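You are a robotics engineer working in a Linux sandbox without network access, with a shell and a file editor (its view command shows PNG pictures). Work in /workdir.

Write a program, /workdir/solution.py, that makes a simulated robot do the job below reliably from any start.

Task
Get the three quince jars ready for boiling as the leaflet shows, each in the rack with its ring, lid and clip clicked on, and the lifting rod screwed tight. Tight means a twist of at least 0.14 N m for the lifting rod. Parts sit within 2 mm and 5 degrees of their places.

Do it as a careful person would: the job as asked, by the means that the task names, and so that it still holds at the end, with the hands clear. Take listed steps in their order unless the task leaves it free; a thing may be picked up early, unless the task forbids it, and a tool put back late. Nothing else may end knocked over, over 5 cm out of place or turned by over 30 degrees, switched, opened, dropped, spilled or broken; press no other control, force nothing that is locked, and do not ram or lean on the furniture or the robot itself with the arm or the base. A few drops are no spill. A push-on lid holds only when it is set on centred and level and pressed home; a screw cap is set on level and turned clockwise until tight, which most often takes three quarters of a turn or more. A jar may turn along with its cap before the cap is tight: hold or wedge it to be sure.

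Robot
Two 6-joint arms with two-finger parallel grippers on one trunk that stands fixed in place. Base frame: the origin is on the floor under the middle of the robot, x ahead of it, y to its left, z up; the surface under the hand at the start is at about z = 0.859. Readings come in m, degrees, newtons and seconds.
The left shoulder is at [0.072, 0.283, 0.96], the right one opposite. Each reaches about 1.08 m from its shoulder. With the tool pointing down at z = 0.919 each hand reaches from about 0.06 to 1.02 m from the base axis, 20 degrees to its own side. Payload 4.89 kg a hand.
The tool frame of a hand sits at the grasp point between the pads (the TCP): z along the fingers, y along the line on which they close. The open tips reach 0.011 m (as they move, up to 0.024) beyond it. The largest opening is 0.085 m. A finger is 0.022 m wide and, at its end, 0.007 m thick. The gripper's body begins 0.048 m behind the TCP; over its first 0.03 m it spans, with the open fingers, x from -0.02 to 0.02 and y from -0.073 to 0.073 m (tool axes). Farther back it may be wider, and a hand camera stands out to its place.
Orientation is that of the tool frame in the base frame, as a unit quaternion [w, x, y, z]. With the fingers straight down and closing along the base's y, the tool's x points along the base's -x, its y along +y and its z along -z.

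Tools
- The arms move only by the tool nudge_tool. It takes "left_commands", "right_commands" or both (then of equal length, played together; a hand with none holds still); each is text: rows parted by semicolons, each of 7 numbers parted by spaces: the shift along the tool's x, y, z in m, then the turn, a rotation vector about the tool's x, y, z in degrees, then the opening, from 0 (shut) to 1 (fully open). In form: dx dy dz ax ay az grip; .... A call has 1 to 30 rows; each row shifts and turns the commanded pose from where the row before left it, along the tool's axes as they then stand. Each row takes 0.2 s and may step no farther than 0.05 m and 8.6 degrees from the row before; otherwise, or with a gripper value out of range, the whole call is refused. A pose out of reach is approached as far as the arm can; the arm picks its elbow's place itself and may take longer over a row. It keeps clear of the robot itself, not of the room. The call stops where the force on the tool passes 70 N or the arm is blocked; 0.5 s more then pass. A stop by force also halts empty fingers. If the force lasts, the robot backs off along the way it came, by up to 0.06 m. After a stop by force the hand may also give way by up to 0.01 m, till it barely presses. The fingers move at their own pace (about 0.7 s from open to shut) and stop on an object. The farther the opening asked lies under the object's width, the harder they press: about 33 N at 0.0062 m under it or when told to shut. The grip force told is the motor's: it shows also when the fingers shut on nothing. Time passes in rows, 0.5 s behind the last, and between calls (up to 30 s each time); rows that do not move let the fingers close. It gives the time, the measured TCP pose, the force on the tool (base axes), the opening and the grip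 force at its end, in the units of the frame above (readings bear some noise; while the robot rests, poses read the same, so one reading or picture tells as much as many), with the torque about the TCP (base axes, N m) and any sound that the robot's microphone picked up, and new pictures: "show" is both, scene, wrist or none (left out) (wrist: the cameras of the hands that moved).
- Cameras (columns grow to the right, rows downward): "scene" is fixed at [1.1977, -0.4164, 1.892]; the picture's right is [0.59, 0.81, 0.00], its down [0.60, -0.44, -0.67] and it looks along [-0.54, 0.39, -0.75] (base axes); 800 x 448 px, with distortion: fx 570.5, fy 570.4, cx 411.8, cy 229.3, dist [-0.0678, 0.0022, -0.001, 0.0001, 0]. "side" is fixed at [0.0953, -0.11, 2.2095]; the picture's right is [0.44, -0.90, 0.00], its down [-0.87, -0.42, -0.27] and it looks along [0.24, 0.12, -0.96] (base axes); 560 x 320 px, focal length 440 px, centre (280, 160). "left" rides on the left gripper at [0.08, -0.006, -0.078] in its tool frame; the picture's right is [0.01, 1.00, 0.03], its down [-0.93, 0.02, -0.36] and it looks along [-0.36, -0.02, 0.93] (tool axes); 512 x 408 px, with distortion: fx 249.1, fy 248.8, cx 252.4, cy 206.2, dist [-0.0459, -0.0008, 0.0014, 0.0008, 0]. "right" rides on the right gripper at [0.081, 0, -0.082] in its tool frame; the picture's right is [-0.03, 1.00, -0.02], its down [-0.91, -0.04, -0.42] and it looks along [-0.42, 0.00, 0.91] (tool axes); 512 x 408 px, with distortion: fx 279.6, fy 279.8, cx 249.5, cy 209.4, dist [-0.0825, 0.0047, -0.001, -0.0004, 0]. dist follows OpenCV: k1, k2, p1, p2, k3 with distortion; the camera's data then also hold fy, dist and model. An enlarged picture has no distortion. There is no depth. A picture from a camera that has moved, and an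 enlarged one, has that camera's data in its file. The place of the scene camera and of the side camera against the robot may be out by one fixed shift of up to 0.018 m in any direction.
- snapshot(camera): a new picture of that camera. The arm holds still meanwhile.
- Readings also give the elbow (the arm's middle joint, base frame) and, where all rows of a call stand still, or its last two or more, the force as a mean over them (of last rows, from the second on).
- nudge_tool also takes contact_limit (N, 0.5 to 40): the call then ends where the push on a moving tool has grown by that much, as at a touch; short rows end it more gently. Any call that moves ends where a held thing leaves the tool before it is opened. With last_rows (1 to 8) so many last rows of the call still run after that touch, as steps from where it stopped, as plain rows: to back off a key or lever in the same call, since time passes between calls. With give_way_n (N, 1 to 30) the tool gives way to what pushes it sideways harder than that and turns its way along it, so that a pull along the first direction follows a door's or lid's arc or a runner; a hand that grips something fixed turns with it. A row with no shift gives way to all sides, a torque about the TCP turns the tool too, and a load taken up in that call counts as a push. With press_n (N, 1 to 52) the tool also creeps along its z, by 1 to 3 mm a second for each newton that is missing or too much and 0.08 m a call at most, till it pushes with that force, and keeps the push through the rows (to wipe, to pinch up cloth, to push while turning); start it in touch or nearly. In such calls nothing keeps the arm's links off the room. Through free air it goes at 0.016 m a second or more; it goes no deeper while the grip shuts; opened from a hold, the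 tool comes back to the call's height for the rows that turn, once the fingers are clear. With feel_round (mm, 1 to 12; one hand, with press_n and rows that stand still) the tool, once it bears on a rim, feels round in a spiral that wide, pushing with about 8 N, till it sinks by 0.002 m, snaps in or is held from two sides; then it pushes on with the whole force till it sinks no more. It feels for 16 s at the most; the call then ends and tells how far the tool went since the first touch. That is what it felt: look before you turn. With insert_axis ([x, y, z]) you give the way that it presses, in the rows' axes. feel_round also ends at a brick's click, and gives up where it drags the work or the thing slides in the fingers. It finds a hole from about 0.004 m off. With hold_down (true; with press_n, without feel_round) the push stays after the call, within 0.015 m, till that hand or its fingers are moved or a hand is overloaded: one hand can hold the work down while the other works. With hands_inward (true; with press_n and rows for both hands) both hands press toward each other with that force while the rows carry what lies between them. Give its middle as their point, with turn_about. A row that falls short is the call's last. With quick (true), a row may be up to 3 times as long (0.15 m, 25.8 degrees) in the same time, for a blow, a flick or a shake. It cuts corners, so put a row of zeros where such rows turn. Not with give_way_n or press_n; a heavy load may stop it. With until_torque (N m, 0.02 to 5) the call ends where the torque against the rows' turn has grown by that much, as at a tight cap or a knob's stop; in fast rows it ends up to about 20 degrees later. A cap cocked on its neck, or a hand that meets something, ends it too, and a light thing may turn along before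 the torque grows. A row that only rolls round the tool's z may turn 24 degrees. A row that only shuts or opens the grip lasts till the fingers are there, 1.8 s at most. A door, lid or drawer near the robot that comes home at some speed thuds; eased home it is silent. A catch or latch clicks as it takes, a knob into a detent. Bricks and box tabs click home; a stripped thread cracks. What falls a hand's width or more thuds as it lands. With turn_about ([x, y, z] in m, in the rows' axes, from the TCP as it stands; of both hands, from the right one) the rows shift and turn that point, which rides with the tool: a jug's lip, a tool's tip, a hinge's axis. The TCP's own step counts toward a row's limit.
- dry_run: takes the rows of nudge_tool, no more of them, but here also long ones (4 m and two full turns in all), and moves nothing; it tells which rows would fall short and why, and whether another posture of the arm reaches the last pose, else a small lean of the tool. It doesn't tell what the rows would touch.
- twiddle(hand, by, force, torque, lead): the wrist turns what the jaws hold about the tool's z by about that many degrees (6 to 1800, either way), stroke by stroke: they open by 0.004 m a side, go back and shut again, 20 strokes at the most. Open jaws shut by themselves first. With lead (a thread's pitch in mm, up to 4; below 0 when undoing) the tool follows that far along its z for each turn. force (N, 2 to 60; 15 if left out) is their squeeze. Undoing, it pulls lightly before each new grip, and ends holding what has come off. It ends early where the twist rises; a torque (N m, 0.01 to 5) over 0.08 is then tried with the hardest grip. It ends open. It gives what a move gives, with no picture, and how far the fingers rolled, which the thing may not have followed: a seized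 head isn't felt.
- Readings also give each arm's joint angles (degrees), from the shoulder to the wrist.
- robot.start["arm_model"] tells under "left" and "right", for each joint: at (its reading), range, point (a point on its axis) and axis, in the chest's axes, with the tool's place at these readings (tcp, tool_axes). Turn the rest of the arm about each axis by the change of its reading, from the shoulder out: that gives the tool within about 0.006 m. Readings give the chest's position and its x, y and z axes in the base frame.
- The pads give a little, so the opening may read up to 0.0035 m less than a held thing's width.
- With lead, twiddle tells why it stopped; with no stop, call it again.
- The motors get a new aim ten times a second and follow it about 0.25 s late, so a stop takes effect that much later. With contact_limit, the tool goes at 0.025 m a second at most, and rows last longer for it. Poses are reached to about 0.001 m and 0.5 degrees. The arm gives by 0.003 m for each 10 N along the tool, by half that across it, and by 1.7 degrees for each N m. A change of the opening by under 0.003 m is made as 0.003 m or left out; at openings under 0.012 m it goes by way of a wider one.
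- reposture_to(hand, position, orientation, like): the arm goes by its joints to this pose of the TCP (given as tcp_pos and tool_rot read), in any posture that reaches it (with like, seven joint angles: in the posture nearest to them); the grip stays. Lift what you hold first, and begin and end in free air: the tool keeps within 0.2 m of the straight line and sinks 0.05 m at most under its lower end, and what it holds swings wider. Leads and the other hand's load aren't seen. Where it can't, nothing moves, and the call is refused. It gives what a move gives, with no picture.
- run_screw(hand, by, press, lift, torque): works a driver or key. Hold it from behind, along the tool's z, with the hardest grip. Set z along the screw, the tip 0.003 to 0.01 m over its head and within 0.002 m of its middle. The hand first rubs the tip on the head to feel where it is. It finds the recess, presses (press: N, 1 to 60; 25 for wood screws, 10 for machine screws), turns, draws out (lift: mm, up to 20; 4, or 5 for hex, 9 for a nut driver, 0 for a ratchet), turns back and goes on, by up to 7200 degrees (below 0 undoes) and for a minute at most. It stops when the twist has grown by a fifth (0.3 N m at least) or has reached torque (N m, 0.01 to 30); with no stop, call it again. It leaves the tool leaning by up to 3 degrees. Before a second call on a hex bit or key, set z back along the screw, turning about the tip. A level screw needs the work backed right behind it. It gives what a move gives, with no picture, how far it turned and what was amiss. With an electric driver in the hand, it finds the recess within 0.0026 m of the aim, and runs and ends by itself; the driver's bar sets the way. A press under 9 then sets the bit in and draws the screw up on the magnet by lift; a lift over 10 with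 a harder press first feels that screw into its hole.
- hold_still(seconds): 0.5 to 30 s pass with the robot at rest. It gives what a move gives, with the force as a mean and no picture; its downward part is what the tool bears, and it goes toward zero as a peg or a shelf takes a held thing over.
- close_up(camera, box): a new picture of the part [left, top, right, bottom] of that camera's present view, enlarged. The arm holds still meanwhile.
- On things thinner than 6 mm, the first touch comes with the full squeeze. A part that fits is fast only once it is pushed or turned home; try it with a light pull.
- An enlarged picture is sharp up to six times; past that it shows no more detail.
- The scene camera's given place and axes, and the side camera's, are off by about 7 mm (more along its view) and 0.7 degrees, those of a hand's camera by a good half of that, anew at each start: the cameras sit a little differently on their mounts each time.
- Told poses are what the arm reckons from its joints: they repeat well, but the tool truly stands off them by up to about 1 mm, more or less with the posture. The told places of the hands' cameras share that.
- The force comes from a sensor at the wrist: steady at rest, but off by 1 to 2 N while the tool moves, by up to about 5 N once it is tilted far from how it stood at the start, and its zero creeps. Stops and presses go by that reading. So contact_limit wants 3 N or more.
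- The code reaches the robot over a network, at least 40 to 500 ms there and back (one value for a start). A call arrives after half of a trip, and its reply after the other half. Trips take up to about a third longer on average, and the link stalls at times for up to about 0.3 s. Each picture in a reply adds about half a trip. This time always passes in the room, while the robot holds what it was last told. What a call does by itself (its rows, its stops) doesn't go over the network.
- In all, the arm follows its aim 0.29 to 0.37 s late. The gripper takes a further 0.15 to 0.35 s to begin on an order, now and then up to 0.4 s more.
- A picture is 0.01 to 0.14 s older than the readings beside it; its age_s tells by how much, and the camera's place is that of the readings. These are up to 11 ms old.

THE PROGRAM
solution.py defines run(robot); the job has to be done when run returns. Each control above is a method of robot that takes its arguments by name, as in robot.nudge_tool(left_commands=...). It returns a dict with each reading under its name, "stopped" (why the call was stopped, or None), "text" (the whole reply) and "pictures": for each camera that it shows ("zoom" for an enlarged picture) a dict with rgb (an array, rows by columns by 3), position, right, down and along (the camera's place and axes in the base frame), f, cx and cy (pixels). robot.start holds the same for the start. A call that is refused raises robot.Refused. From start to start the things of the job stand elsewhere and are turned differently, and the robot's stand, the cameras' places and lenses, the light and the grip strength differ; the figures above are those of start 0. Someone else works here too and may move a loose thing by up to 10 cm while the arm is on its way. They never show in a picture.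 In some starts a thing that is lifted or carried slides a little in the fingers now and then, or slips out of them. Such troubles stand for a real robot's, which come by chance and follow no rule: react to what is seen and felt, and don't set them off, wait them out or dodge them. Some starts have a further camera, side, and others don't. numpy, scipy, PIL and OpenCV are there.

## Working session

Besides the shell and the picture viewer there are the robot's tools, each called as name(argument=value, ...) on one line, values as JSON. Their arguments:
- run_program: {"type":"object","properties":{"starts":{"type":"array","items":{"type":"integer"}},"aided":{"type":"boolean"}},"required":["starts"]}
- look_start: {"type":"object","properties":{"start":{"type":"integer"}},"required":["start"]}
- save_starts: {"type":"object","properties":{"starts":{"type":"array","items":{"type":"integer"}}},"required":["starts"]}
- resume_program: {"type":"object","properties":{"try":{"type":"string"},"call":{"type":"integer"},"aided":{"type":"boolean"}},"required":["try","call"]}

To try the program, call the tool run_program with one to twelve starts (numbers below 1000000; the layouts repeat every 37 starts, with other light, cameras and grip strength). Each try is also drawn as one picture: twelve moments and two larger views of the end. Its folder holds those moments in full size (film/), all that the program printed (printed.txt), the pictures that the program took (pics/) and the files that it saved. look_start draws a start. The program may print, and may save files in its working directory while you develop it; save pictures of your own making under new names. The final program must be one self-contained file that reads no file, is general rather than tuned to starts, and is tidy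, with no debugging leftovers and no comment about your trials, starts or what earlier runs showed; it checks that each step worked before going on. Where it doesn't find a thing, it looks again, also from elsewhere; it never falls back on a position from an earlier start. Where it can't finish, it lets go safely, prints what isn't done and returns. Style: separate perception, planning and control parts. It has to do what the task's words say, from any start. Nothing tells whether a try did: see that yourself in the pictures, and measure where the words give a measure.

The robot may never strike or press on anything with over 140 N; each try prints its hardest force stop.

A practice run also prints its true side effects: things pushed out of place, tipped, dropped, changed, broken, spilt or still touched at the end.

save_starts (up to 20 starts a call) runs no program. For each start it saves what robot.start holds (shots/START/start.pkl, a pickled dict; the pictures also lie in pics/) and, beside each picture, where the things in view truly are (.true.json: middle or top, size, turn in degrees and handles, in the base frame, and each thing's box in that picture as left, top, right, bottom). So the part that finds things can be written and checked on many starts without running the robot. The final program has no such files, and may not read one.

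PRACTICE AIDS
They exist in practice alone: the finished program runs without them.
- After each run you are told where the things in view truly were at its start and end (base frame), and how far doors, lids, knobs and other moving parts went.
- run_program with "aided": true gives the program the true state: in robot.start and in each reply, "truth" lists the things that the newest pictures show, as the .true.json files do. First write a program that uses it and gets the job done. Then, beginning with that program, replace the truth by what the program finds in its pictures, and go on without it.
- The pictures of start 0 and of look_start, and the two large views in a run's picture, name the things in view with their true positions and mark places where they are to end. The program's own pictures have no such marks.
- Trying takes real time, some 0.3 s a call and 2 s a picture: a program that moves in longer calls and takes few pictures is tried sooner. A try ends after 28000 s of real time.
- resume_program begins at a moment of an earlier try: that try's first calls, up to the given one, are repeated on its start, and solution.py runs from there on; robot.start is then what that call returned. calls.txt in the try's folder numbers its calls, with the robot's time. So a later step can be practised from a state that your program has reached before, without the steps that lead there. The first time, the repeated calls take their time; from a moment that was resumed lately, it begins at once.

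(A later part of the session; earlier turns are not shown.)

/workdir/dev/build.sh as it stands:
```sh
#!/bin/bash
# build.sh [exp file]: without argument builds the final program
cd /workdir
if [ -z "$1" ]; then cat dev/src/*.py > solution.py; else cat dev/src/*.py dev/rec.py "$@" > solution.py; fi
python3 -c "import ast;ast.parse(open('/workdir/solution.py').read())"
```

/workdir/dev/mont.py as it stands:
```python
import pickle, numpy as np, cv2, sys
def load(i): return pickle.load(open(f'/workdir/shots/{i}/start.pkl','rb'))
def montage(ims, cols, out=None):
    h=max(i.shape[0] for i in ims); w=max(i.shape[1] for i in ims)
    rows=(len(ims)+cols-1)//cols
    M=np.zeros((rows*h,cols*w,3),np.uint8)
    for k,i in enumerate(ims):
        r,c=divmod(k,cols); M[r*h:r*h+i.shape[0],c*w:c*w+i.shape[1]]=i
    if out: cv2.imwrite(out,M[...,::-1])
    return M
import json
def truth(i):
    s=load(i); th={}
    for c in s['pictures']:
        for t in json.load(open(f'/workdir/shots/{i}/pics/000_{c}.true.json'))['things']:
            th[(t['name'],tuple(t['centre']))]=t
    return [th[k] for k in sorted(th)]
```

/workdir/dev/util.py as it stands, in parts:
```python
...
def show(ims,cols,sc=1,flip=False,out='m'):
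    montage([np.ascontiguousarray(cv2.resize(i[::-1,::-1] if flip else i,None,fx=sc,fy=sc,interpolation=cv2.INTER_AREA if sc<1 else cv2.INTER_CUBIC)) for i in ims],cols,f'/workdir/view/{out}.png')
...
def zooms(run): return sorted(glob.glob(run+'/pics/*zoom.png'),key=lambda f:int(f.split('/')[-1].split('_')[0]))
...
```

run_program(starts=[74,75,76,77,78,79,80,81,82,83,89,106])

```text
start 74: the program ran to its end; ended at 1539 s after 802 calls; force stops 0; side effects: none; picture: runs/031_start74/film.png
truly, at the start (base frame, m): bottling rack middle [0.544, 0.114, 0.873], turned 170.0 degrees; bottling jar middle [0.539, 0.372, 0.906], turned 119.0 degrees; rubber ring middle [0.608, -0.068, 0.879], turned 179.0 degrees; glass lid middle [0.528, -0.053, 0.877], turned 16.0 degrees; bottling jar middle [0.612, 0.476, 0.906], turned -76.0 degrees; rubber ring middle [0.603, -0.16, 0.879], turned 176.0 degrees; glass lid middle [0.532, -0.145, 0.877], turned 50.0 degrees; bottling jar middle [0.535, 0.295, 0.906], turned -152.0 degrees; rubber ring middle [0.599, -0.252, 0.879], turned -4.0 degrees; glass lid middle [0.419, -0.252, 0.877], turned 151.0 degrees; spring clip middle [0.459, 0.454, 0.876], turned 142.0 degrees; spring clip middle [0.685, 0.492, 0.876], turned 170.0 degrees; spring clip middle [0.524, 0.523, 0.871], turned 177.0 degrees; lifting rod middle [0.46, 0.303, 0.876], turned -115.0 degrees; bottling rack right board middle [0.535, -0.155, 0.868], turned -94.0 degrees; bottling rack left board middle [0.588, 0.383, 0.879], turned -85.0 degrees
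truly, at the end (base frame, m): bottling rack middle [0.544, 0.114, 0.873], turned 170.0 degrees; bottling jar middle [0.595, 0.132, 0.902], turned 60.0 degrees; rubber ring middle [0.535, 0.054, 0.93], turned -101.0 degrees; glass lid middle [0.595, 0.132, 0.938], turned 21.0 degrees; bottling jar middle [0.503, 0.148, 0.902], turned -105.0 degrees; rubber ring middle [0.594, 0.127, 0.93], turned -100.0 degrees; glass lid middle [0.536, 0.059, 0.938], turned 68.0 degrees; bottling jar middle [0.536, 0.06, 0.902], turned -162.0 degrees; rubber ring middle [0.502, 0.143, 0.93], turned -101.0 degrees; glass lid middle [0.503, 0.149, 0.938], turned -164.0 degrees; spring clip middle [0.595, 0.132, 0.938], turned -10.0 degrees; spring clip middle [0.536, 0.06, 0.938], turned -10.0 degrees; spring clip middle [0.503, 0.148, 0.938], turned -10.0 degrees; lifting rod middle [0.544, 0.114, 0.949], turned 59.0 degrees; bottling rack left board middle [0.588, 0.383, 0.879], turned -85.0 degrees; hazelnut cup middle [0.7, -0.379, 0.896], turned -125.0 degrees
All three jars are closed in the rack, and the lifting rod is tight.

start 75: the program ran to its end; ended at 2262 s after 957 calls; force stops 0; side effects: none; picture: runs/031_start75/film.png
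truly, at the start (base frame, m): bottling rack middle [0.562, -0.021, 0.882], turned 114.0 degrees; bottling jar middle [0.526, 0.246, 0.914], turned -36.0 degrees; rubber ring middle [0.584, -0.201, 0.889], turned 176.0 degrees; glass lid middle [0.384, -0.139, 0.882], turned 103.0 degrees; bottling jar middle [0.689, 0.335, 0.914], turned -114.0 degrees; rubber ring middle [0.57, -0.284, 0.889], turned -9.0 degrees; glass lid middle [0.428, -0.243, 0.886], turned 104.0 degrees; bottling jar middle [0.585, 0.323, 0.914], turned 99.0 degrees; rubber ring middle [0.556, -0.37, 0.889], turned 175.0 degrees; glass lid middle [0.375, -0.367, 0.886], turned -80.0 degrees; spring clip middle [0.427, 0.362, 0.885], turned -28.0 degrees; spring clip middle [0.466, 0.238, 0.885], turned 119.0 degrees; spring clip middle [0.695, 0.213, 0.885], turned -94.0 degrees; lifting rod middle [0.406, 0.178, 0.886], turned 176.0 degrees; bottling rack right board middle [0.508, -0.277, 0.878], turned -97.0 degrees; hazelnut cup middle [0.67, -0.501, 0.906], turned -124.0 degrees
truly, at the end (base frame, m): bottling rack middle [0.562, -0.02, 0.882], turned 114.0 degrees; bottling jar middle [0.605, -0.051, 0.91], turned -37.0 degrees; rubber ring middle [0.563, 0.029, 0.937], turned -158.0 degrees; glass lid middle [0.514, -0.042, 0.945], turned 126.0 degrees; bottling jar middle [0.514, -0.042, 0.91], turned -120.0 degrees; rubber ring middle [0.51, -0.044, 0.937], turned -158.0 degrees; glass lid middle [0.568, 0.031, 0.945], turned 132.0 degrees; bottling jar middle [0.568, 0.032, 0.91], turned 73.0 degrees; rubber ring middle [0.6, -0.053, 0.937], turned -156.0 degrees; glass lid middle [0.605, -0.052, 0.945], turned -41.0 degrees; spring clip middle [0.514, -0.042, 0.945], turned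 113.0 degrees; spring clip middle [0.605, -0.051, 0.945], turned -66.0 degrees; spring clip middle [0.568, 0.032, 0.945], turned 114.0 degrees; lifting rod middle [0.562, -0.02, 0.955], turned 30.0 degrees; bottling rack right board middle [0.508, -0.276, 0.878], turned -97.0 degrees; bottling rack left board middle [0.554, 0.257, 0.888], turned -93.0 degrees
truly, parts that move: fondue fork drawer slides from 0 (shut) to 361 (open) mm: 0 at the start, 0 to 0 on the way, 0 at the end
All three jars are closed in the rack, and the lifting rod is tight.

start 76: the program ran to its end; ended at 1687 s after 931 calls; force stops 0; side effects: none; picture: runs/031_start76/film.png
truly, at the start (base frame, m): bottling rack middle [0.617, 0.106, 0.872], turned -73.0 degrees; bottling jar middle [0.452, 0.427, 0.904], turned -7.0 degrees; rubber ring middle [0.655, -0.073, 0.879], turned -4.0 degrees; glass lid middle [0.532, -0.031, 0.876], turned -16.0 degrees; bottling jar middle [0.588, 0.589, 0.883], turned 17.0 degrees; rubber ring middle [0.662, -0.156, 0.879], turned 175.0 degrees; glass lid middle [0.585, -0.16, 0.876], turned 57.0 degrees; bottling jar middle [0.562, 0.443, 0.904], turned 84.0 degrees; rubber ring middle [0.662, -0.238, 0.879], turned 4.0 degrees; glass lid middle [0.539, -0.236, 0.876], turned 85.0 degrees; spring clip middle [0.726, 0.288, 0.864], turned 60.0 degrees; spring clip middle [0.635, 0.482, 0.875], turned -87.0 degrees; spring clip middle [0.535, 0.338, 0.875], turned -22.0 degrees; lifting rod middle [0.603, 0.249, 0.875], turned -80.0 degrees; bottling rack right board middle [0.596, -0.156, 0.868], turned -90.0 degrees; bottling rack left board middle [0.57, 0.378, 0.878], turned -77.0 degrees
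truly, at the end (base frame, m): bottling rack middle [0.617, 0.106, 0.872], turned -73.0 degrees; bottling jar middle [0.578, 0.142, 0.9], turned -35.0 degrees; rubber ring middle [0.612, 0.057, 0.928], turned 17.0 degrees; glass lid middle [0.577, 0.142, 0.936], turned -8.0 degrees; bottling jar middle [0.606, 0.055, 0.9], turned 53.0 degrees; rubber ring middle [0.673, 0.124, 0.928], turned 18.0 degrees; glass lid middle [0.606, 0.056, 0.936], turned 100.0 degrees; bottling jar middle [0.668, 0.123, 0.9], turned 57.0 degrees; rubber ring middle [0.583, 0.143, 0.928], turned 18.0 degrees; glass lid middle [0.668, 0.123, 0.936], turned 116.0 degrees; spring clip middle [0.668, 0.123, 0.935], turned 107.0 degrees; spring clip middle [0.578, 0.142, 0.935], turned 107.0 degrees; spring clip middle [0.606, 0.055, 0.935], turned 108.0 degrees; lifting rod middle [0.617, 0.106, 0.946], turned 130.0 degrees; bottling rack left board middle [0.57, 0.378, 0.878], turned -77.0 degrees
truly, parts that move: fondue fork drawer slides from 0 (shut) to 361 (open) mm: 0 at the start, 0 to 0 on the way, 0 at the end; linen drawer slides from 0 (shut) to 361 (open) mm: 0 at the start, 0 to 0 on the way, 0 at the end
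Trying again: the clip slipped out of the fingers.
All three jars are closed in the rack, and the lifting rod is tight.

start 77: the program ran to its end; ended at 1766 s after 897 calls; force stops 0; side effects: none; picture: runs/031_start77/film.png
truly, at the start (base frame, m): bottling rack middle [0.63, 0.146, 0.884], turned -24.0 degrees; bottling jar middle [0.574, 0.54, 0.917], turned -27.0 degrees; rubber ring middle [0.757, -0.026, 0.89], turned -179.0 degrees; glass lid middle [0.583, -0.008, 0.888], turned 155.0 degrees; bottling jar middle [0.634, 0.454, 0.917], turned 29.0 degrees; rubber ring middle [0.756, -0.126, 0.89], turned 15.0 degrees; glass lid middle [0.567, -0.145, 0.888], turned 85.0 degrees; bottling jar middle [0.767, 0.454, 0.917], turned 30.0 degrees; rubber ring middle [0.761, -0.21, 0.89], turned 6.0 degrees; glass lid middle [0.668, -0.185, 0.888], turned 71.0 degrees; spring clip middle [0.769, 0.54, 0.887], turned -160.0 degrees; spring clip middle [0.612, 0.319, 0.887], turned 124.0 degrees; spring clip middle [0.826, 0.287, 0.875], turned -69.0 degrees; lifting rod middle [0.527, 0.453, 0.889], turned -150.0 degrees; bottling rack right board middle [0.689, -0.124, 0.879], turned -87.0 degrees; linen drawer middle [0.757, -0.176, 0.75], slid to 0.0 (shut 0.0, open 0.361)
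truly, at the end (base frame, m): bottling rack middle [0.63, 0.146, 0.884], turned -24.0 degrees; bottling jar middle [0.576, 0.141, 0.913], turned -66.0 degrees; rubber ring middle [0.578, 0.147, 0.942], turned 65.0 degrees; glass lid middle [0.664, 0.101, 0.951], turned 159.0 degrees; bottling jar middle [0.654, 0.197, 0.913], turned 4.0 degrees; rubber ring middle [0.656, 0.202, 0.942], turned 64.0 degrees; glass lid middle [0.653, 0.196, 0.951], turned 123.0 degrees; bottling jar middle [0.663, 0.101, 0.913], turned 10.0 degrees; rubber ring middle [0.666, 0.107, 0.942], turned 67.0 degrees; glass lid middle [0.575, 0.142, 0.951], turned 87.0 degrees; spring clip middle [0.654, 0.197, 0.95], turned -24.0 degrees; spring clip middle [0.576, 0.141, 0.95], turned -25.0 degrees; spring clip middle [0.663, 0.101, 0.95], turned -24.0 degrees; lifting rod middle [0.63, 0.146, 0.961], turned 92.0 degrees; bottling rack left board middle [0.659, 0.431, 0.89], turned -82.0 degrees
truly, parts that move: linen drawer slides from 0 (shut) to 361 (open) mm: 0 at the start, 0 to 0 on the way, 0 at the end; fondue fork drawer slides from 0 (shut) to 361 (open) mm: 0 at the start, 0 to 0 on the way, 0 at the end
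Trying again: there is no way to hand the clip over.
Trying again: there is no way to hand the clip over.
Trying again: the clip needs a new grip.
All three jars are closed in the rack, and the lifting rod is tight.

start 78: the program ran to its end; ended at 1761 s after 793 calls; force stops 0; side effects: none; picture: runs/031_start78/film.png
truly, at the start (base frame, m): bottling rack middle [0.62, -0.051, 0.874], turned -108.0 degrees; bottling jar middle [0.591, 0.307, 0.906], turned -15.0 degrees; rubber ring middle [0.695, -0.248, 0.882], turned 161.0 degrees; glass lid middle [0.614, -0.199, 0.879], turned -144.0 degrees; bottling jar middle [0.669, 0.289, 0.906], turned 50.0 degrees; rubber ring middle [0.692, -0.342, 0.882], turned 11.0 degrees; glass lid middle [0.564, -0.365, 0.879], turned -125.0 degrees; bottling jar middle [0.595, 0.191, 0.906], turned -70.0 degrees; rubber ring middle [0.688, -0.431, 0.882], turned 177.0 degrees; glass lid middle [0.493, -0.421, 0.879], turned 82.0 degrees; spring clip middle [0.724, 0.271, 0.877], turned -100.0 degrees; spring clip middle [0.692, 0.197, 0.877], turned -74.0 degrees; spring clip middle [0.792, 0.237, 0.877], turned -89.0 degrees; lifting rod middle [0.55, 0.134, 0.877], turned 90.0 degrees; bottling rack right board middle [0.626, -0.335, 0.871], turned -93.0 degrees; bottling rack leaflet middle [0.9, -0.24, 0.993], turned -96.0 degrees
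truly, at the end (base frame, m): bottling rack middle [0.62, -0.051, 0.874], turned -109.0 degrees; bottling jar middle [0.58, -0.087, 0.902], turned -48.0 degrees; rubber ring middle [0.586, -0.088, 0.929], turned -21.0 degrees; glass lid middle [0.61, 0.0, 0.937], turned -133.0 degrees; bottling jar middle [0.669, -0.069, 0.902], turned 17.0 degrees; rubber ring middle [0.675, -0.07, 0.929], turned -18.0 degrees; glass lid middle [0.58, -0.087, 0.937], turned -89.0 degrees; bottling jar middle [0.609, 0.0, 0.902], turned -119.0 degrees; rubber ring middle [0.614, -0.002, 0.929], turned -17.0 degrees; glass lid middle [0.67, -0.068, 0.937], turned 89.0 degrees; spring clip middle [0.609, 0.0, 0.937], turned 71.0 degrees; spring clip middle [0.669, -0.069, 0.937], turned 71.0 degrees; spring clip middle [0.58, -0.087, 0.937], turned 71.0 degrees; lifting rod middle [0.62, -0.051, 0.948], turned -77.0 degrees; bottling rack right board middle [0.626, -0.335, 0.871], turned -93.0 degrees
truly, parts that move: fondue fork drawer slides from 0 (shut) to 361 (open) mm: 0 at the start, 0 to 0 on the way, 0 at the end; linen drawer slides from 0 (shut) to 361 (open) mm: 0 at the start, 0 to 0 on the way, 0 at the end
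All three jars are closed in the rack, and the lifting rod is tight.

start 79: the program ran to its end; ended at 1798 s after 822 calls; force stops 0; side effects: none; picture: runs/031_start79/film.png
truly, at the start (base frame, m): bottling rack middle [0.606, 0.054, 0.875], turned 4.0 degrees; bottling jar middle [0.668, 0.415, 0.906], turned 1.0 degrees; rubber ring middle [0.746, -0.092, 0.883], turned 5.0 degrees; glass lid middle [0.647, -0.098, 0.88], turned -136.0 degrees; bottling jar middle [0.692, 0.534, 0.886], turned -178.0 degrees; rubber ring middle [0.749, -0.177, 0.883], turned -178.0 degrees; glass lid middle [0.653, -0.169, 0.88], turned -88.0 degrees; bottling jar middle [0.792, 0.372, 0.906], turned 115.0 degrees; rubber ring middle [0.754, -0.265, 0.883], turned 175.0 degrees; glass lid middle [0.548, -0.201, 0.88], turned 142.0 degrees; spring clip middle [0.814, 0.294, 0.878], turned 119.0 degrees; spring clip middle [0.574, 0.247, 0.878], turned -167.0 degrees; spring clip middle [0.806, 0.196, 0.866], turned -149.0 degrees; lifting rod middle [0.615, 0.454, 0.878], turned 78.0 degrees; bottling rack right board middle [0.68, -0.181, 0.871], turned -89.0 degrees; bottling rack left board middle [0.688, 0.35, 0.88], turned -85.0 degrees
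truly, at the end (base frame, m): bottling rack middle [0.606, 0.054, 0.875], turned 4.0 degrees; bottling jar middle [0.653, 0.031, 0.902], turned -31.0 degrees; rubber ring middle [0.563, 0.031, 0.929], turned 95.0 degrees; glass lid middle [0.564, 0.024, 0.937], turned -105.0 degrees; bottling jar middle [0.564, 0.025, 0.902], turned -160.0 degrees; rubber ring middle [0.652, 0.036, 0.929], turned 95.0 degrees; glass lid middle [0.653, 0.031, 0.937], turned -63.0 degrees; bottling jar middle [0.603, 0.106, 0.902], turned 83.0 degrees; rubber ring middle [0.603, 0.112, 0.929], turned 94.0 degrees; glass lid middle [0.603, 0.107, 0.937], turned 145.0 degrees; spring clip middle [0.564, 0.025, 0.937], turned 4.0 degrees; spring clip middle [0.653, 0.031, 0.937], turned 5.0 degrees; spring clip middle [0.603, 0.106, 0.937], turned 4.0 degrees; lifting rod middle [0.606, 0.054, 0.947], turned 52.0 degrees
truly, parts that move: fondue fork drawer slides from 0 (shut) to 361 (open) mm: 0 at the start, 0 to 0 on the way, 0 at the end
Trying again: the clip slipped out of the fingers.
All three jars are closed in the rack, and the lifting rod is tight.

start 80: the program ran to its end; ended at 1333 s after 768 calls; force stops 0; side effects: none; picture: runs/031_start80/film.png
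truly, at the start (base frame, m): bottling rack middle [0.579, 0.083, 0.869], turned -82.0 degrees; bottling jar middle [0.417, 0.439, 0.901], turned 123.0 degrees; rubber ring middle [0.677, -0.094, 0.875], turned 13.0 degrees; glass lid middle [0.48, -0.085, 0.872], turned -26.0 degrees; bottling jar middle [0.658, 0.413, 0.901], turned -135.0 degrees; rubber ring middle [0.679, -0.177, 0.875], turned -2.0 degrees; glass lid middle [0.49, -0.166, 0.872], turned 80.0 degrees; bottling jar middle [0.717, 0.337, 0.894], turned 102.0 degrees; rubber ring middle [0.687, -0.262, 0.875], turned -1.0 degrees; glass lid middle [0.577, -0.229, 0.872], turned -30.0 degrees; spring clip middle [0.482, 0.229, 0.86], turned -167.0 degrees; spring clip middle [0.56, 0.382, 0.871], turned -20.0 degrees; spring clip middle [0.655, 0.5, 0.871], turned 57.0 degrees; lifting rod middle [0.445, 0.338, 0.872], turned 115.0 degrees; bottling rack left board middle [0.542, 0.395, 0.874], turned -81.0 degrees; bottling rack right board middle [0.612, -0.178, 0.864], turned -88.0 degrees
truly, at the end (base frame, m): bottling rack middle [0.579, 0.083, 0.869], turned -82.0 degrees; bottling jar middle [0.546, 0.124, 0.897], turned 76.0 degrees; rubber ring middle [0.552, 0.125, 0.924], turned 9.0 degrees; glass lid middle [0.48, -0.085, 0.872], turned -26.0 degrees; bottling jar middle [0.632, 0.09, 0.897], turned 174.0 degrees; rubber ring middle [0.637, 0.09, 0.924], turned 10.0 degrees; glass lid middle [0.49, -0.166, 0.872], turned 80.0 degrees; bottling jar middle [0.56, 0.033, 0.897], turned 80.0 degrees; rubber ring middle [0.565, 0.096, 0.892], turned 62.0 degrees; glass lid middle [0.577, -0.229, 0.872], turned -30.0 degrees; spring clip middle [0.482, 0.229, 0.86], turned -167.0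 degrees; spring clip middle [0.56, 0.382, 0.871], turned -20.0 degrees; spring clip middle [0.655, 0.5, 0.871], turned 57.0 degrees; lifting rod middle [0.445, 0.338, 0.872], turned 115.0 degrees; bottling rack left board middle [0.542, 0.395, 0.874], turned -81.0 degrees
truly, parts that move: fondue fork drawer slides from 0 (shut) to 361 (open) mm: 0 at the start, 0 to 0 on the way, 0 at the end; nutcracker lever turns from 0 (shut) to 62 (open) degrees: -0 at the start, -0 to -0 on the way, -0 at the end
Trying again: the ring slipped out of the fingers.
Giving up: no loose ring is to be seen.
Not fitted: ring, lid, lid, lid, clip, clip, clip, rod

start 81: the program ran to its end; ended at 2321 s after 1353 calls; force stops 0; side effects: none; picture: runs/031_start81/film.png
truly, at the start (base frame, m): bottling rack middle [0.59, 0.076, 0.879], turned 129.0 degrees; bottling jar middle [0.497, 0.39, 0.912], turned 151.0 degrees; rubber ring middle [0.662, -0.093, 0.884], turned -34.0 degrees; glass lid middle [0.512, -0.071, 0.882], turned -38.0 degrees; bottling jar middle [0.604, 0.395, 0.912], turned -59.0 degrees; rubber ring middle [0.662, -0.187, 0.884], turned 169.0 degrees; glass lid middle [0.546, -0.254, 0.882], turned 20.0 degrees; bottling jar middle [0.608, 0.471, 0.912], turned 89.0 degrees; rubber ring middle [0.659, -0.278, 0.884], turned 179.0 degrees; glass lid middle [0.471, -0.212, 0.882], turned -72.0 degrees; spring clip middle [0.799, 0.288, 0.87], turned 102.0 degrees; spring clip middle [0.46, 0.32, 0.882], turned 74.0 degrees; spring clip middle [0.626, 0.326, 0.882], turned -11.0 degrees; lifting rod middle [0.54, 0.272, 0.882], turned -30.0 degrees; bottling rack left board middle [0.607, 0.36, 0.885], turned -101.0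 degrees; bottling rack right board middle [0.593, -0.18, 0.873], turned -92.0 degrees
truly, at the end (base frame, m): bottling rack middle [0.59, 0.076, 0.879], turned 129.0 degrees; bottling jar middle [0.644, 0.056, 0.908], turned 145.0 degrees; rubber ring middle [0.544, 0.036, 0.937], turned -141.0 degrees; glass lid middle [0.548, 0.04, 0.946], turned -33.0 degrees; bottling jar middle [0.548, 0.041, 0.908], turned -69.0 degrees; rubber ring middle [0.577, 0.126, 0.937], turned -140.0 degrees; glass lid middle [0.644, 0.056, 0.946], turned 48.0 degrees; bottling jar middle [0.582, 0.131, 0.908], turned 58.0 degrees; rubber ring middle [0.639, 0.053, 0.937], turned -141.0 degrees; glass lid middle [0.583, 0.13, 0.946], turned -48.0 degrees; spring clip middle [0.582, 0.131, 0.945], turned 129.0 degrees; spring clip middle [0.46, 0.32, 0.882], turned 74.0 degrees; spring clip middle [0.644, 0.056, 0.945], turned -51.0 degrees; lifting rod middle [0.539, 0.272, 0.882], turned -32.0 degrees; bottling rack left board middle [0.607, 0.36, 0.885], turned -101.0 degrees
truly, parts that move: fondue fork drawer slides from 0 (shut) to 361 (open) mm: 0 at the start, 0 to 0 on the way, 0 at the end; linen drawer slides from 0 (shut) to 361 (open) mm: 0 at the start, 0 to 0 on the way, 0 at the end
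Trying again: the jar is no longer where it was.
Giving up: no loose clip is to be seen.
Not fitted: clip, rod

start 82: the program ran to its end; ended at 1927 s after 874 calls; force stops 0; side effects: none; picture: runs/031_start82/film.png
truly, at the start (base frame, m): bottling rack middle [0.568, 0.108, 0.866], turned -82.0 degrees; bottling jar middle [0.449, 0.446, 0.898], turned -151.0 degrees; rubber ring middle [0.584, -0.095, 0.873], turned 169.0 degrees; glass lid middle [0.372, -0.038, 0.866], turned 79.0 degrees; bottling jar middle [0.556, 0.505, 0.898], turned -66.0 degrees; rubber ring middle [0.576, -0.183, 0.873], turned -11.0 degrees; glass lid middle [0.488, -0.153, 0.87], turned 180.0 degrees; bottling jar middle [0.621, 0.336, 0.898], turned 110.0 degrees; rubber ring middle [0.571, -0.269, 0.873], turned 169.0 degrees; glass lid middle [0.452, -0.274, 0.87], turned 164.0 degrees; spring clip middle [0.715, 0.389, 0.869], turned -41.0 degrees; spring clip middle [0.703, 0.275, 0.869], turned -118.0 degrees; spring clip middle [0.484, 0.504, 0.869], turned 169.0 degrees; lifting rod middle [0.494, 0.302, 0.873], turned -119.0 degrees; bottling rack left board middle [0.571, 0.376, 0.872], turned -99.0 degrees; bottling rack right board middle [0.511, -0.176, 0.862], turned -96.0 degrees
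truly, at the end (base frame, m): bottling rack middle [0.568, 0.108, 0.866], turned -82.0 degrees; bottling jar middle [0.547, 0.058, 0.894], turned 172.0 degrees; rubber ring middle [0.627, 0.116, 0.923], turned 8.0 degrees; glass lid middle [0.546, 0.058, 0.931], turned 165.0 degrees; bottling jar middle [0.534, 0.151, 0.894], turned -113.0 degrees; rubber ring middle [0.552, 0.059, 0.923], turned 9.0 degrees; glass lid middle [0.534, 0.151, 0.931], turned -157.0 degrees; bottling jar middle [0.621, 0.115, 0.894], turned 94.0 degrees; rubber ring middle [0.54, 0.152, 0.923], turned 8.0 degrees; glass lid middle [0.621, 0.116, 0.931], turned -178.0 degrees; spring clip middle [0.621, 0.115, 0.93], turned 99.0 degrees; spring clip middle [0.547, 0.058, 0.93], turned 99.0 degrees; spring clip middle [0.534, 0.151, 0.93], turned 99.0 degrees; lifting rod middle [0.568, 0.108, 0.941], turned 164.0 degrees; bottling rack left board middle [0.571, 0.376, 0.872], turned -99.0 degrees; hazelnut cup middle [0.654, -0.4, 0.889], turned -126.0 degrees
Trying again: the rod could not be reached.
Trying again: the rod could not be reached.
All three jars are closed in the rack, and the lifting rod is tight.

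start 83: the program ran to its end; ended at 1815 s after 780 calls; force stops 0; side effects: none; picture: runs/031_start83/film.png
truly, at the start (base frame, m): bottling rack middle [0.513, 0.101, 0.877], turned -101.0 degrees; bottling jar middle [0.645, 0.491, 0.909], turned 55.0 degrees; rubber ring middle [0.585, -0.097, 0.884], turned 4.0 degrees; glass lid middle [0.384, -0.25, 0.881], turned 75.0 degrees; bottling jar middle [0.461, 0.428, 0.909], turned -159.0 degrees; rubber ring middle [0.586, -0.19, 0.884], turned 162.0 degrees; glass lid middle [0.483, -0.181, 0.881], turned 122.0 degrees; bottling jar middle [0.711, 0.405, 0.909], turned -10.0 degrees; rubber ring middle [0.586, -0.276, 0.884], turned 177.0 degrees; glass lid middle [0.48, -0.279, 0.881], turned 142.0 degrees; spring clip middle [0.41, 0.248, 0.868], turned -125.0 degrees; spring clip middle [0.693, 0.276, 0.894], turned 24.0 degrees; spring clip middle [0.533, 0.272, 0.88], turned -50.0 degrees; lifting rod middle [0.622, 0.416, 0.886], turned -51.0 degrees; bottling rack left board middle [0.583, 0.376, 0.882], turned -83.0 degrees; bottling rack right board middle [0.522, -0.183, 0.873], turned -92.0 degrees
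truly, at the end (base frame, m): bottling rack middle [0.513, 0.101, 0.877], turned -101.0 degrees; bottling jar middle [0.567, 0.092, 0.905], turned -41.0 degrees; rubber ring middle [0.502, 0.151, 0.933], turned -10.0 degrees; glass lid middle [0.567, 0.091, 0.941], turned 109.0 degrees; bottling jar middle [0.479, 0.061, 0.905], turned 145.0 degrees; rubber ring middle [0.572, 0.09, 0.933], turned -12.0 degrees; glass lid middle [0.479, 0.06, 0.941], turned 147.0 degrees; bottling jar middle [0.496, 0.152, 0.905], turned -41.0 degrees; rubber ring middle [0.485, 0.06, 0.933], turned -11.0 degrees; glass lid middle [0.496, 0.153, 0.941], turned -174.0 degrees; spring clip middle [0.496, 0.152, 0.941], turned 79.0 degrees; spring clip middle [0.567, 0.092, 0.941], turned -101.0 degrees; spring clip middle [0.479, 0.061, 0.941], turned 79.0 degrees; lifting rod middle [0.513, 0.101, 0.951], turned 131.0 degrees; bottling rack left board middle [0.583, 0.376, 0.882], turned -83.0 degrees; hazelnut cup middle [0.674, -0.399, 0.9], turned -126.0 degrees
All three jars are closed in the rack, and the lifting rod is tight.

start 89: the program ran to its end; ended at 1762 s after 777 calls; force stops 0; side effects: none; picture: runs/031_start89/film.png
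truly, at the start (base frame, m): bottling rack middle [0.551, 0.078, 0.882], turned -95.0 degrees; bottling jar middle [0.413, 0.406, 0.914], turned 33.0 degrees; rubber ring middle [0.564, -0.104, 0.89], turned 5.0 degrees; glass lid middle [0.426, -0.085, 0.887], turned -85.0 degrees; bottling jar middle [0.554, 0.445, 0.914], turned 81.0 degrees; rubber ring middle [0.57, -0.195, 0.89], turned -173.0 degrees; glass lid middle [0.388, -0.219, 0.887], turned -64.0 degrees; bottling jar middle [0.487, 0.381, 0.914], turned -150.0 degrees; rubber ring middle [0.576, -0.286, 0.89], turned -2.0 degrees; glass lid middle [0.484, -0.297, 0.887], turned -41.0 degrees; spring clip middle [0.64, 0.392, 0.884], turned 25.0 degrees; spring clip middle [0.365, 0.465, 0.885], turned -11.0 degrees; spring clip middle [0.601, 0.271, 0.901], turned -153.0 degrees; lifting rod middle [0.539, 0.254, 0.948], turned -136.0 degrees; bottling rack right board middle [0.502, -0.197, 0.878], turned -88.0 degrees; hazelnut cup middle [0.692, -0.399, 0.906], turned -118.0 degrees
truly, at the end (base frame, m): bottling rack middle [0.551, 0.078, 0.882], turned -95.0 degrees; bottling jar middle [0.53, 0.126, 0.91], turned -3.0 degrees; rubber ring middle [0.536, 0.126, 0.938], turned -5.0 degrees; glass lid middle [0.53, 0.126, 0.946], turned -65.0 degrees; bottling jar middle [0.521, 0.034, 0.91], turned -45.0 degrees; rubber ring middle [0.527, 0.034, 0.938], turned -5.0 degrees; glass lid middle [0.604, 0.073, 0.946], turned -57.0 degrees; bottling jar middle [0.604, 0.073, 0.91], turned -157.0 degrees; rubber ring middle [0.61, 0.072, 0.938], turned -6.0 degrees; glass lid middle [0.521, 0.034, 0.946], turned -6.0 degrees; spring clip middle [0.521, 0.034, 0.946], turned 84.0 degrees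; spring clip middle [0.53, 0.126, 0.946], turned 85.0 degrees; spring clip middle [0.604, 0.073, 0.946], turned -95.0 degrees; lifting rod middle [0.551, 0.078, 0.956], turned 178.0 degrees; bottling rack left board middle [0.491, 0.363, 0.888], turned -86.0 degrees; juice glass middle [0.6, 0.558, 0.909], turned 66.0 degrees
truly, parts that move: fondue fork drawer slides from 0 (shut) to 361 (open) mm: 0 at the start, 0 to 0 on the way, 0 at the end; nutcracker lever turns from 0 (shut) to 62 (open) degrees: -0 at the start, -0 to -0 on the way, -0 at the end
All three jars are closed in the rack, and the lifting rod is tight.

start 106: the program ran to its end; ended at 1611 s after 806 calls; force stops 0; side effects: none; picture: runs/031_start106/film.png
truly, at the start (base frame, m): bottling rack middle [0.683, -0.018, 0.867], turned -82.0 degrees; bottling jar middle [0.549, 0.347, 0.899], turned -80.0 degrees; rubber ring middle [0.762, -0.182, 0.875], turned 7.0 degrees; glass lid middle [0.568, -0.222, 0.872], turned -110.0 degrees; bottling jar middle [0.563, 0.193, 0.899], turned -41.0 degrees; rubber ring middle [0.764, -0.272, 0.875], turned -180.0 degrees; glass lid middle [0.688, -0.284, 0.872], turned -124.0 degrees; bottling jar middle [0.755, 0.402, 0.899], turned -70.0 degrees; rubber ring middle [0.764, -0.357, 0.875], turned 4.0 degrees; glass lid middle [0.686, -0.357, 0.872], turned 70.0 degrees; spring clip middle [0.808, 0.233, 0.87], turned 134.0 degrees; spring clip middle [0.714, 0.273, 0.87], turned -41.0 degrees; spring clip middle [0.836, 0.147, 0.859], turned 25.0 degrees; lifting rod middle [0.761, 0.15, 0.933], turned 9.0 degrees; bottling rack right board middle [0.699, -0.272, 0.863], turned -89.0 degrees; bottling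 rack left board middle [0.673, 0.262, 0.873], turned -79.0 degrees
truly, at the end (base frame, m): bottling rack middle [0.683, -0.018, 0.867], turned -82.0 degrees; bottling jar middle [0.651, 0.024, 0.895], turned -87.0 degrees; rubber ring middle [0.657, 0.024, 0.923], turned 8.0 degrees; glass lid middle [0.735, -0.01, 0.931], turned -91.0 degrees; bottling jar middle [0.735, -0.01, 0.895], turned -63.0 degrees; rubber ring middle [0.741, -0.01, 0.923], turned 8.0 degrees; glass lid middle [0.664, -0.067, 0.931], turned -106.0 degrees; bottling jar middle [0.664, -0.067, 0.895], turned -62.0 degrees; rubber ring middle [0.669, -0.067, 0.923], turned 8.0 degrees; glass lid middle [0.651, 0.024, 0.931], turned 102.0 degrees; spring clip middle [0.735, -0.01, 0.931], turned 98.0 degrees; spring clip middle [0.664, -0.067, 0.931], turned 98.0 degrees; spring clip middle [0.651, 0.024, 0.931], turned 98.0 degrees; lifting rod middle [0.683, -0.018, 0.941], turned -6.0 degrees
Trying again: the clip is no longer where it was.
All three jars are closed in the rack, and the lifting rod is tight.
```

```bash
cd /workdir
ls runs/031_start80/film runs/031_start80/pics | head -30; ls runs/031_start80/pics | wc -l; python3 - <<'E'
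import cv2,glob
for r in ('031_start80',):
    for f in sorted(glob.glob(f'/workdir/runs/{r}/film/*')): print(f, cv2.imread(f).shape if f.endswith('png') else '')
E
dev/build.sh dev/dbg.py
```

```text
runs/031_start80/film:
00_0s.png
01_46s.png
02_83s.png
03_143s.png
04_202s.png
05_320s.png
06_451s.png
07_660s.png
08_775s.png
09_964s.png
10_1126s.png
11_1333s.png

runs/031_start80/pics:
000_left.json
000_left.png
000_right.json
000_right.png
000_scene.json
000_scene.png
000_side.json
000_side.png
007_zoom.json
007_zoom.png
010_zoom.json
010_zoom.png
012_zoom.json
012_zoom.png
015_zoom.json
724
/workdir/runs/031_start80/film/00_0s.png (400, 640, 3)
/workdir/runs/031_start80/film/01_46s.png (400, 640, 3)
/workdir/runs/031_start80/film/02_83s.png (400, 640, 3)
/workdir/runs/031_start80/film/03_143s.png (400, 640, 3)
/workdir/runs/031_start80/film/04_202s.png (400, 640, 3)
/workdir/runs/031_start80/film/05_320s.png (400, 640, 3)
/workdir/runs/031_start80/film/06_451s.png (400, 640, 3)
/workdir/runs/031_start80/film/07_660s.png (400, 640, 3)
/workdir/runs/031_start80/film/08_775s.png (400, 640, 3)
/workdir/runs/031_start80/film/09_964s.png (400, 640, 3)
/workdir/runs/031_start80/film/10_1126s.png (400, 640, 3)
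/workdir/runs/031_start80/film/11_1333s.png (400, 640, 3)
```

View /workdir/runs/031_start80/film.png

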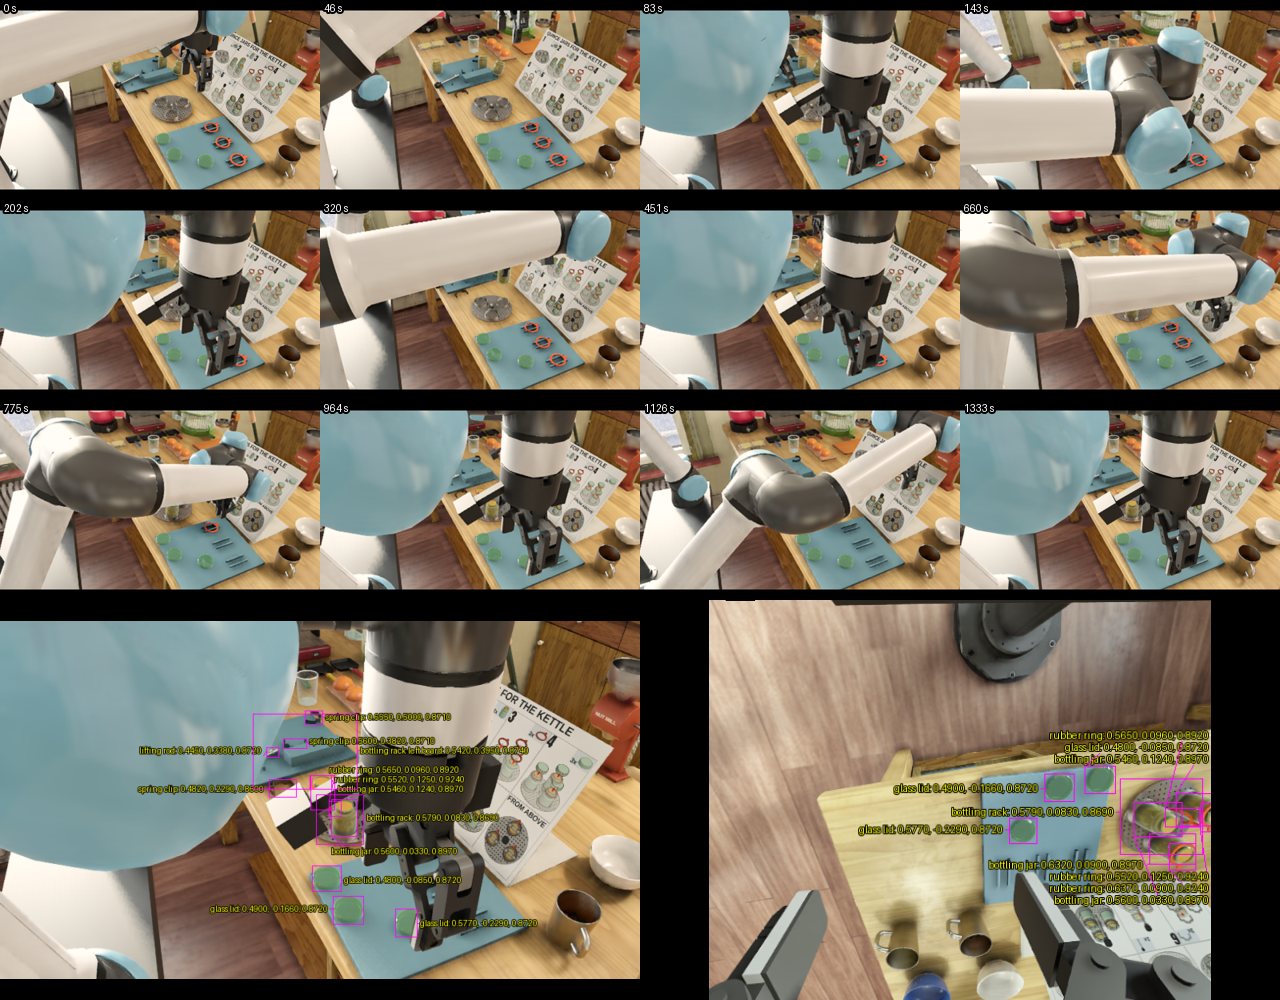

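```bash
cd /workdir && awk '$2>770 && $2<850 && $4=="close_up"{printf "%s:%s ",$1,$2}' runs/031_start80/calls.txt; echo; python3 - <<'E'
import sys; sys.path.insert(0,'/workdir/dev')
from util import *
run='/workdir/runs/031_start80'
calls=[l.split() for l in open(run+'/calls.txt')]; cu=[c for c in calls if c[3]=='close_up']; Z=zooms(run); print(len(cu),len(Z))
idx=[i for i,c in enumerate(cu) if 770<float(c[1])<850]
show([cv2.imread(Z[i])[...,::-1] for i in idx[:15]],5,.55)
E
```

```text
396:775.8 402:790.2 403:790.8 405:795.2 406:795.8 409:803.7 410:804.3 412:806.7 413:807.2 420:822.4 421:823.0 422:823.5 423:824.1 426:831.1 428:833.5 430:836.0 432:838.3 434:840.8 436:843.2 438:845.7 440:848.0 
358 358
```

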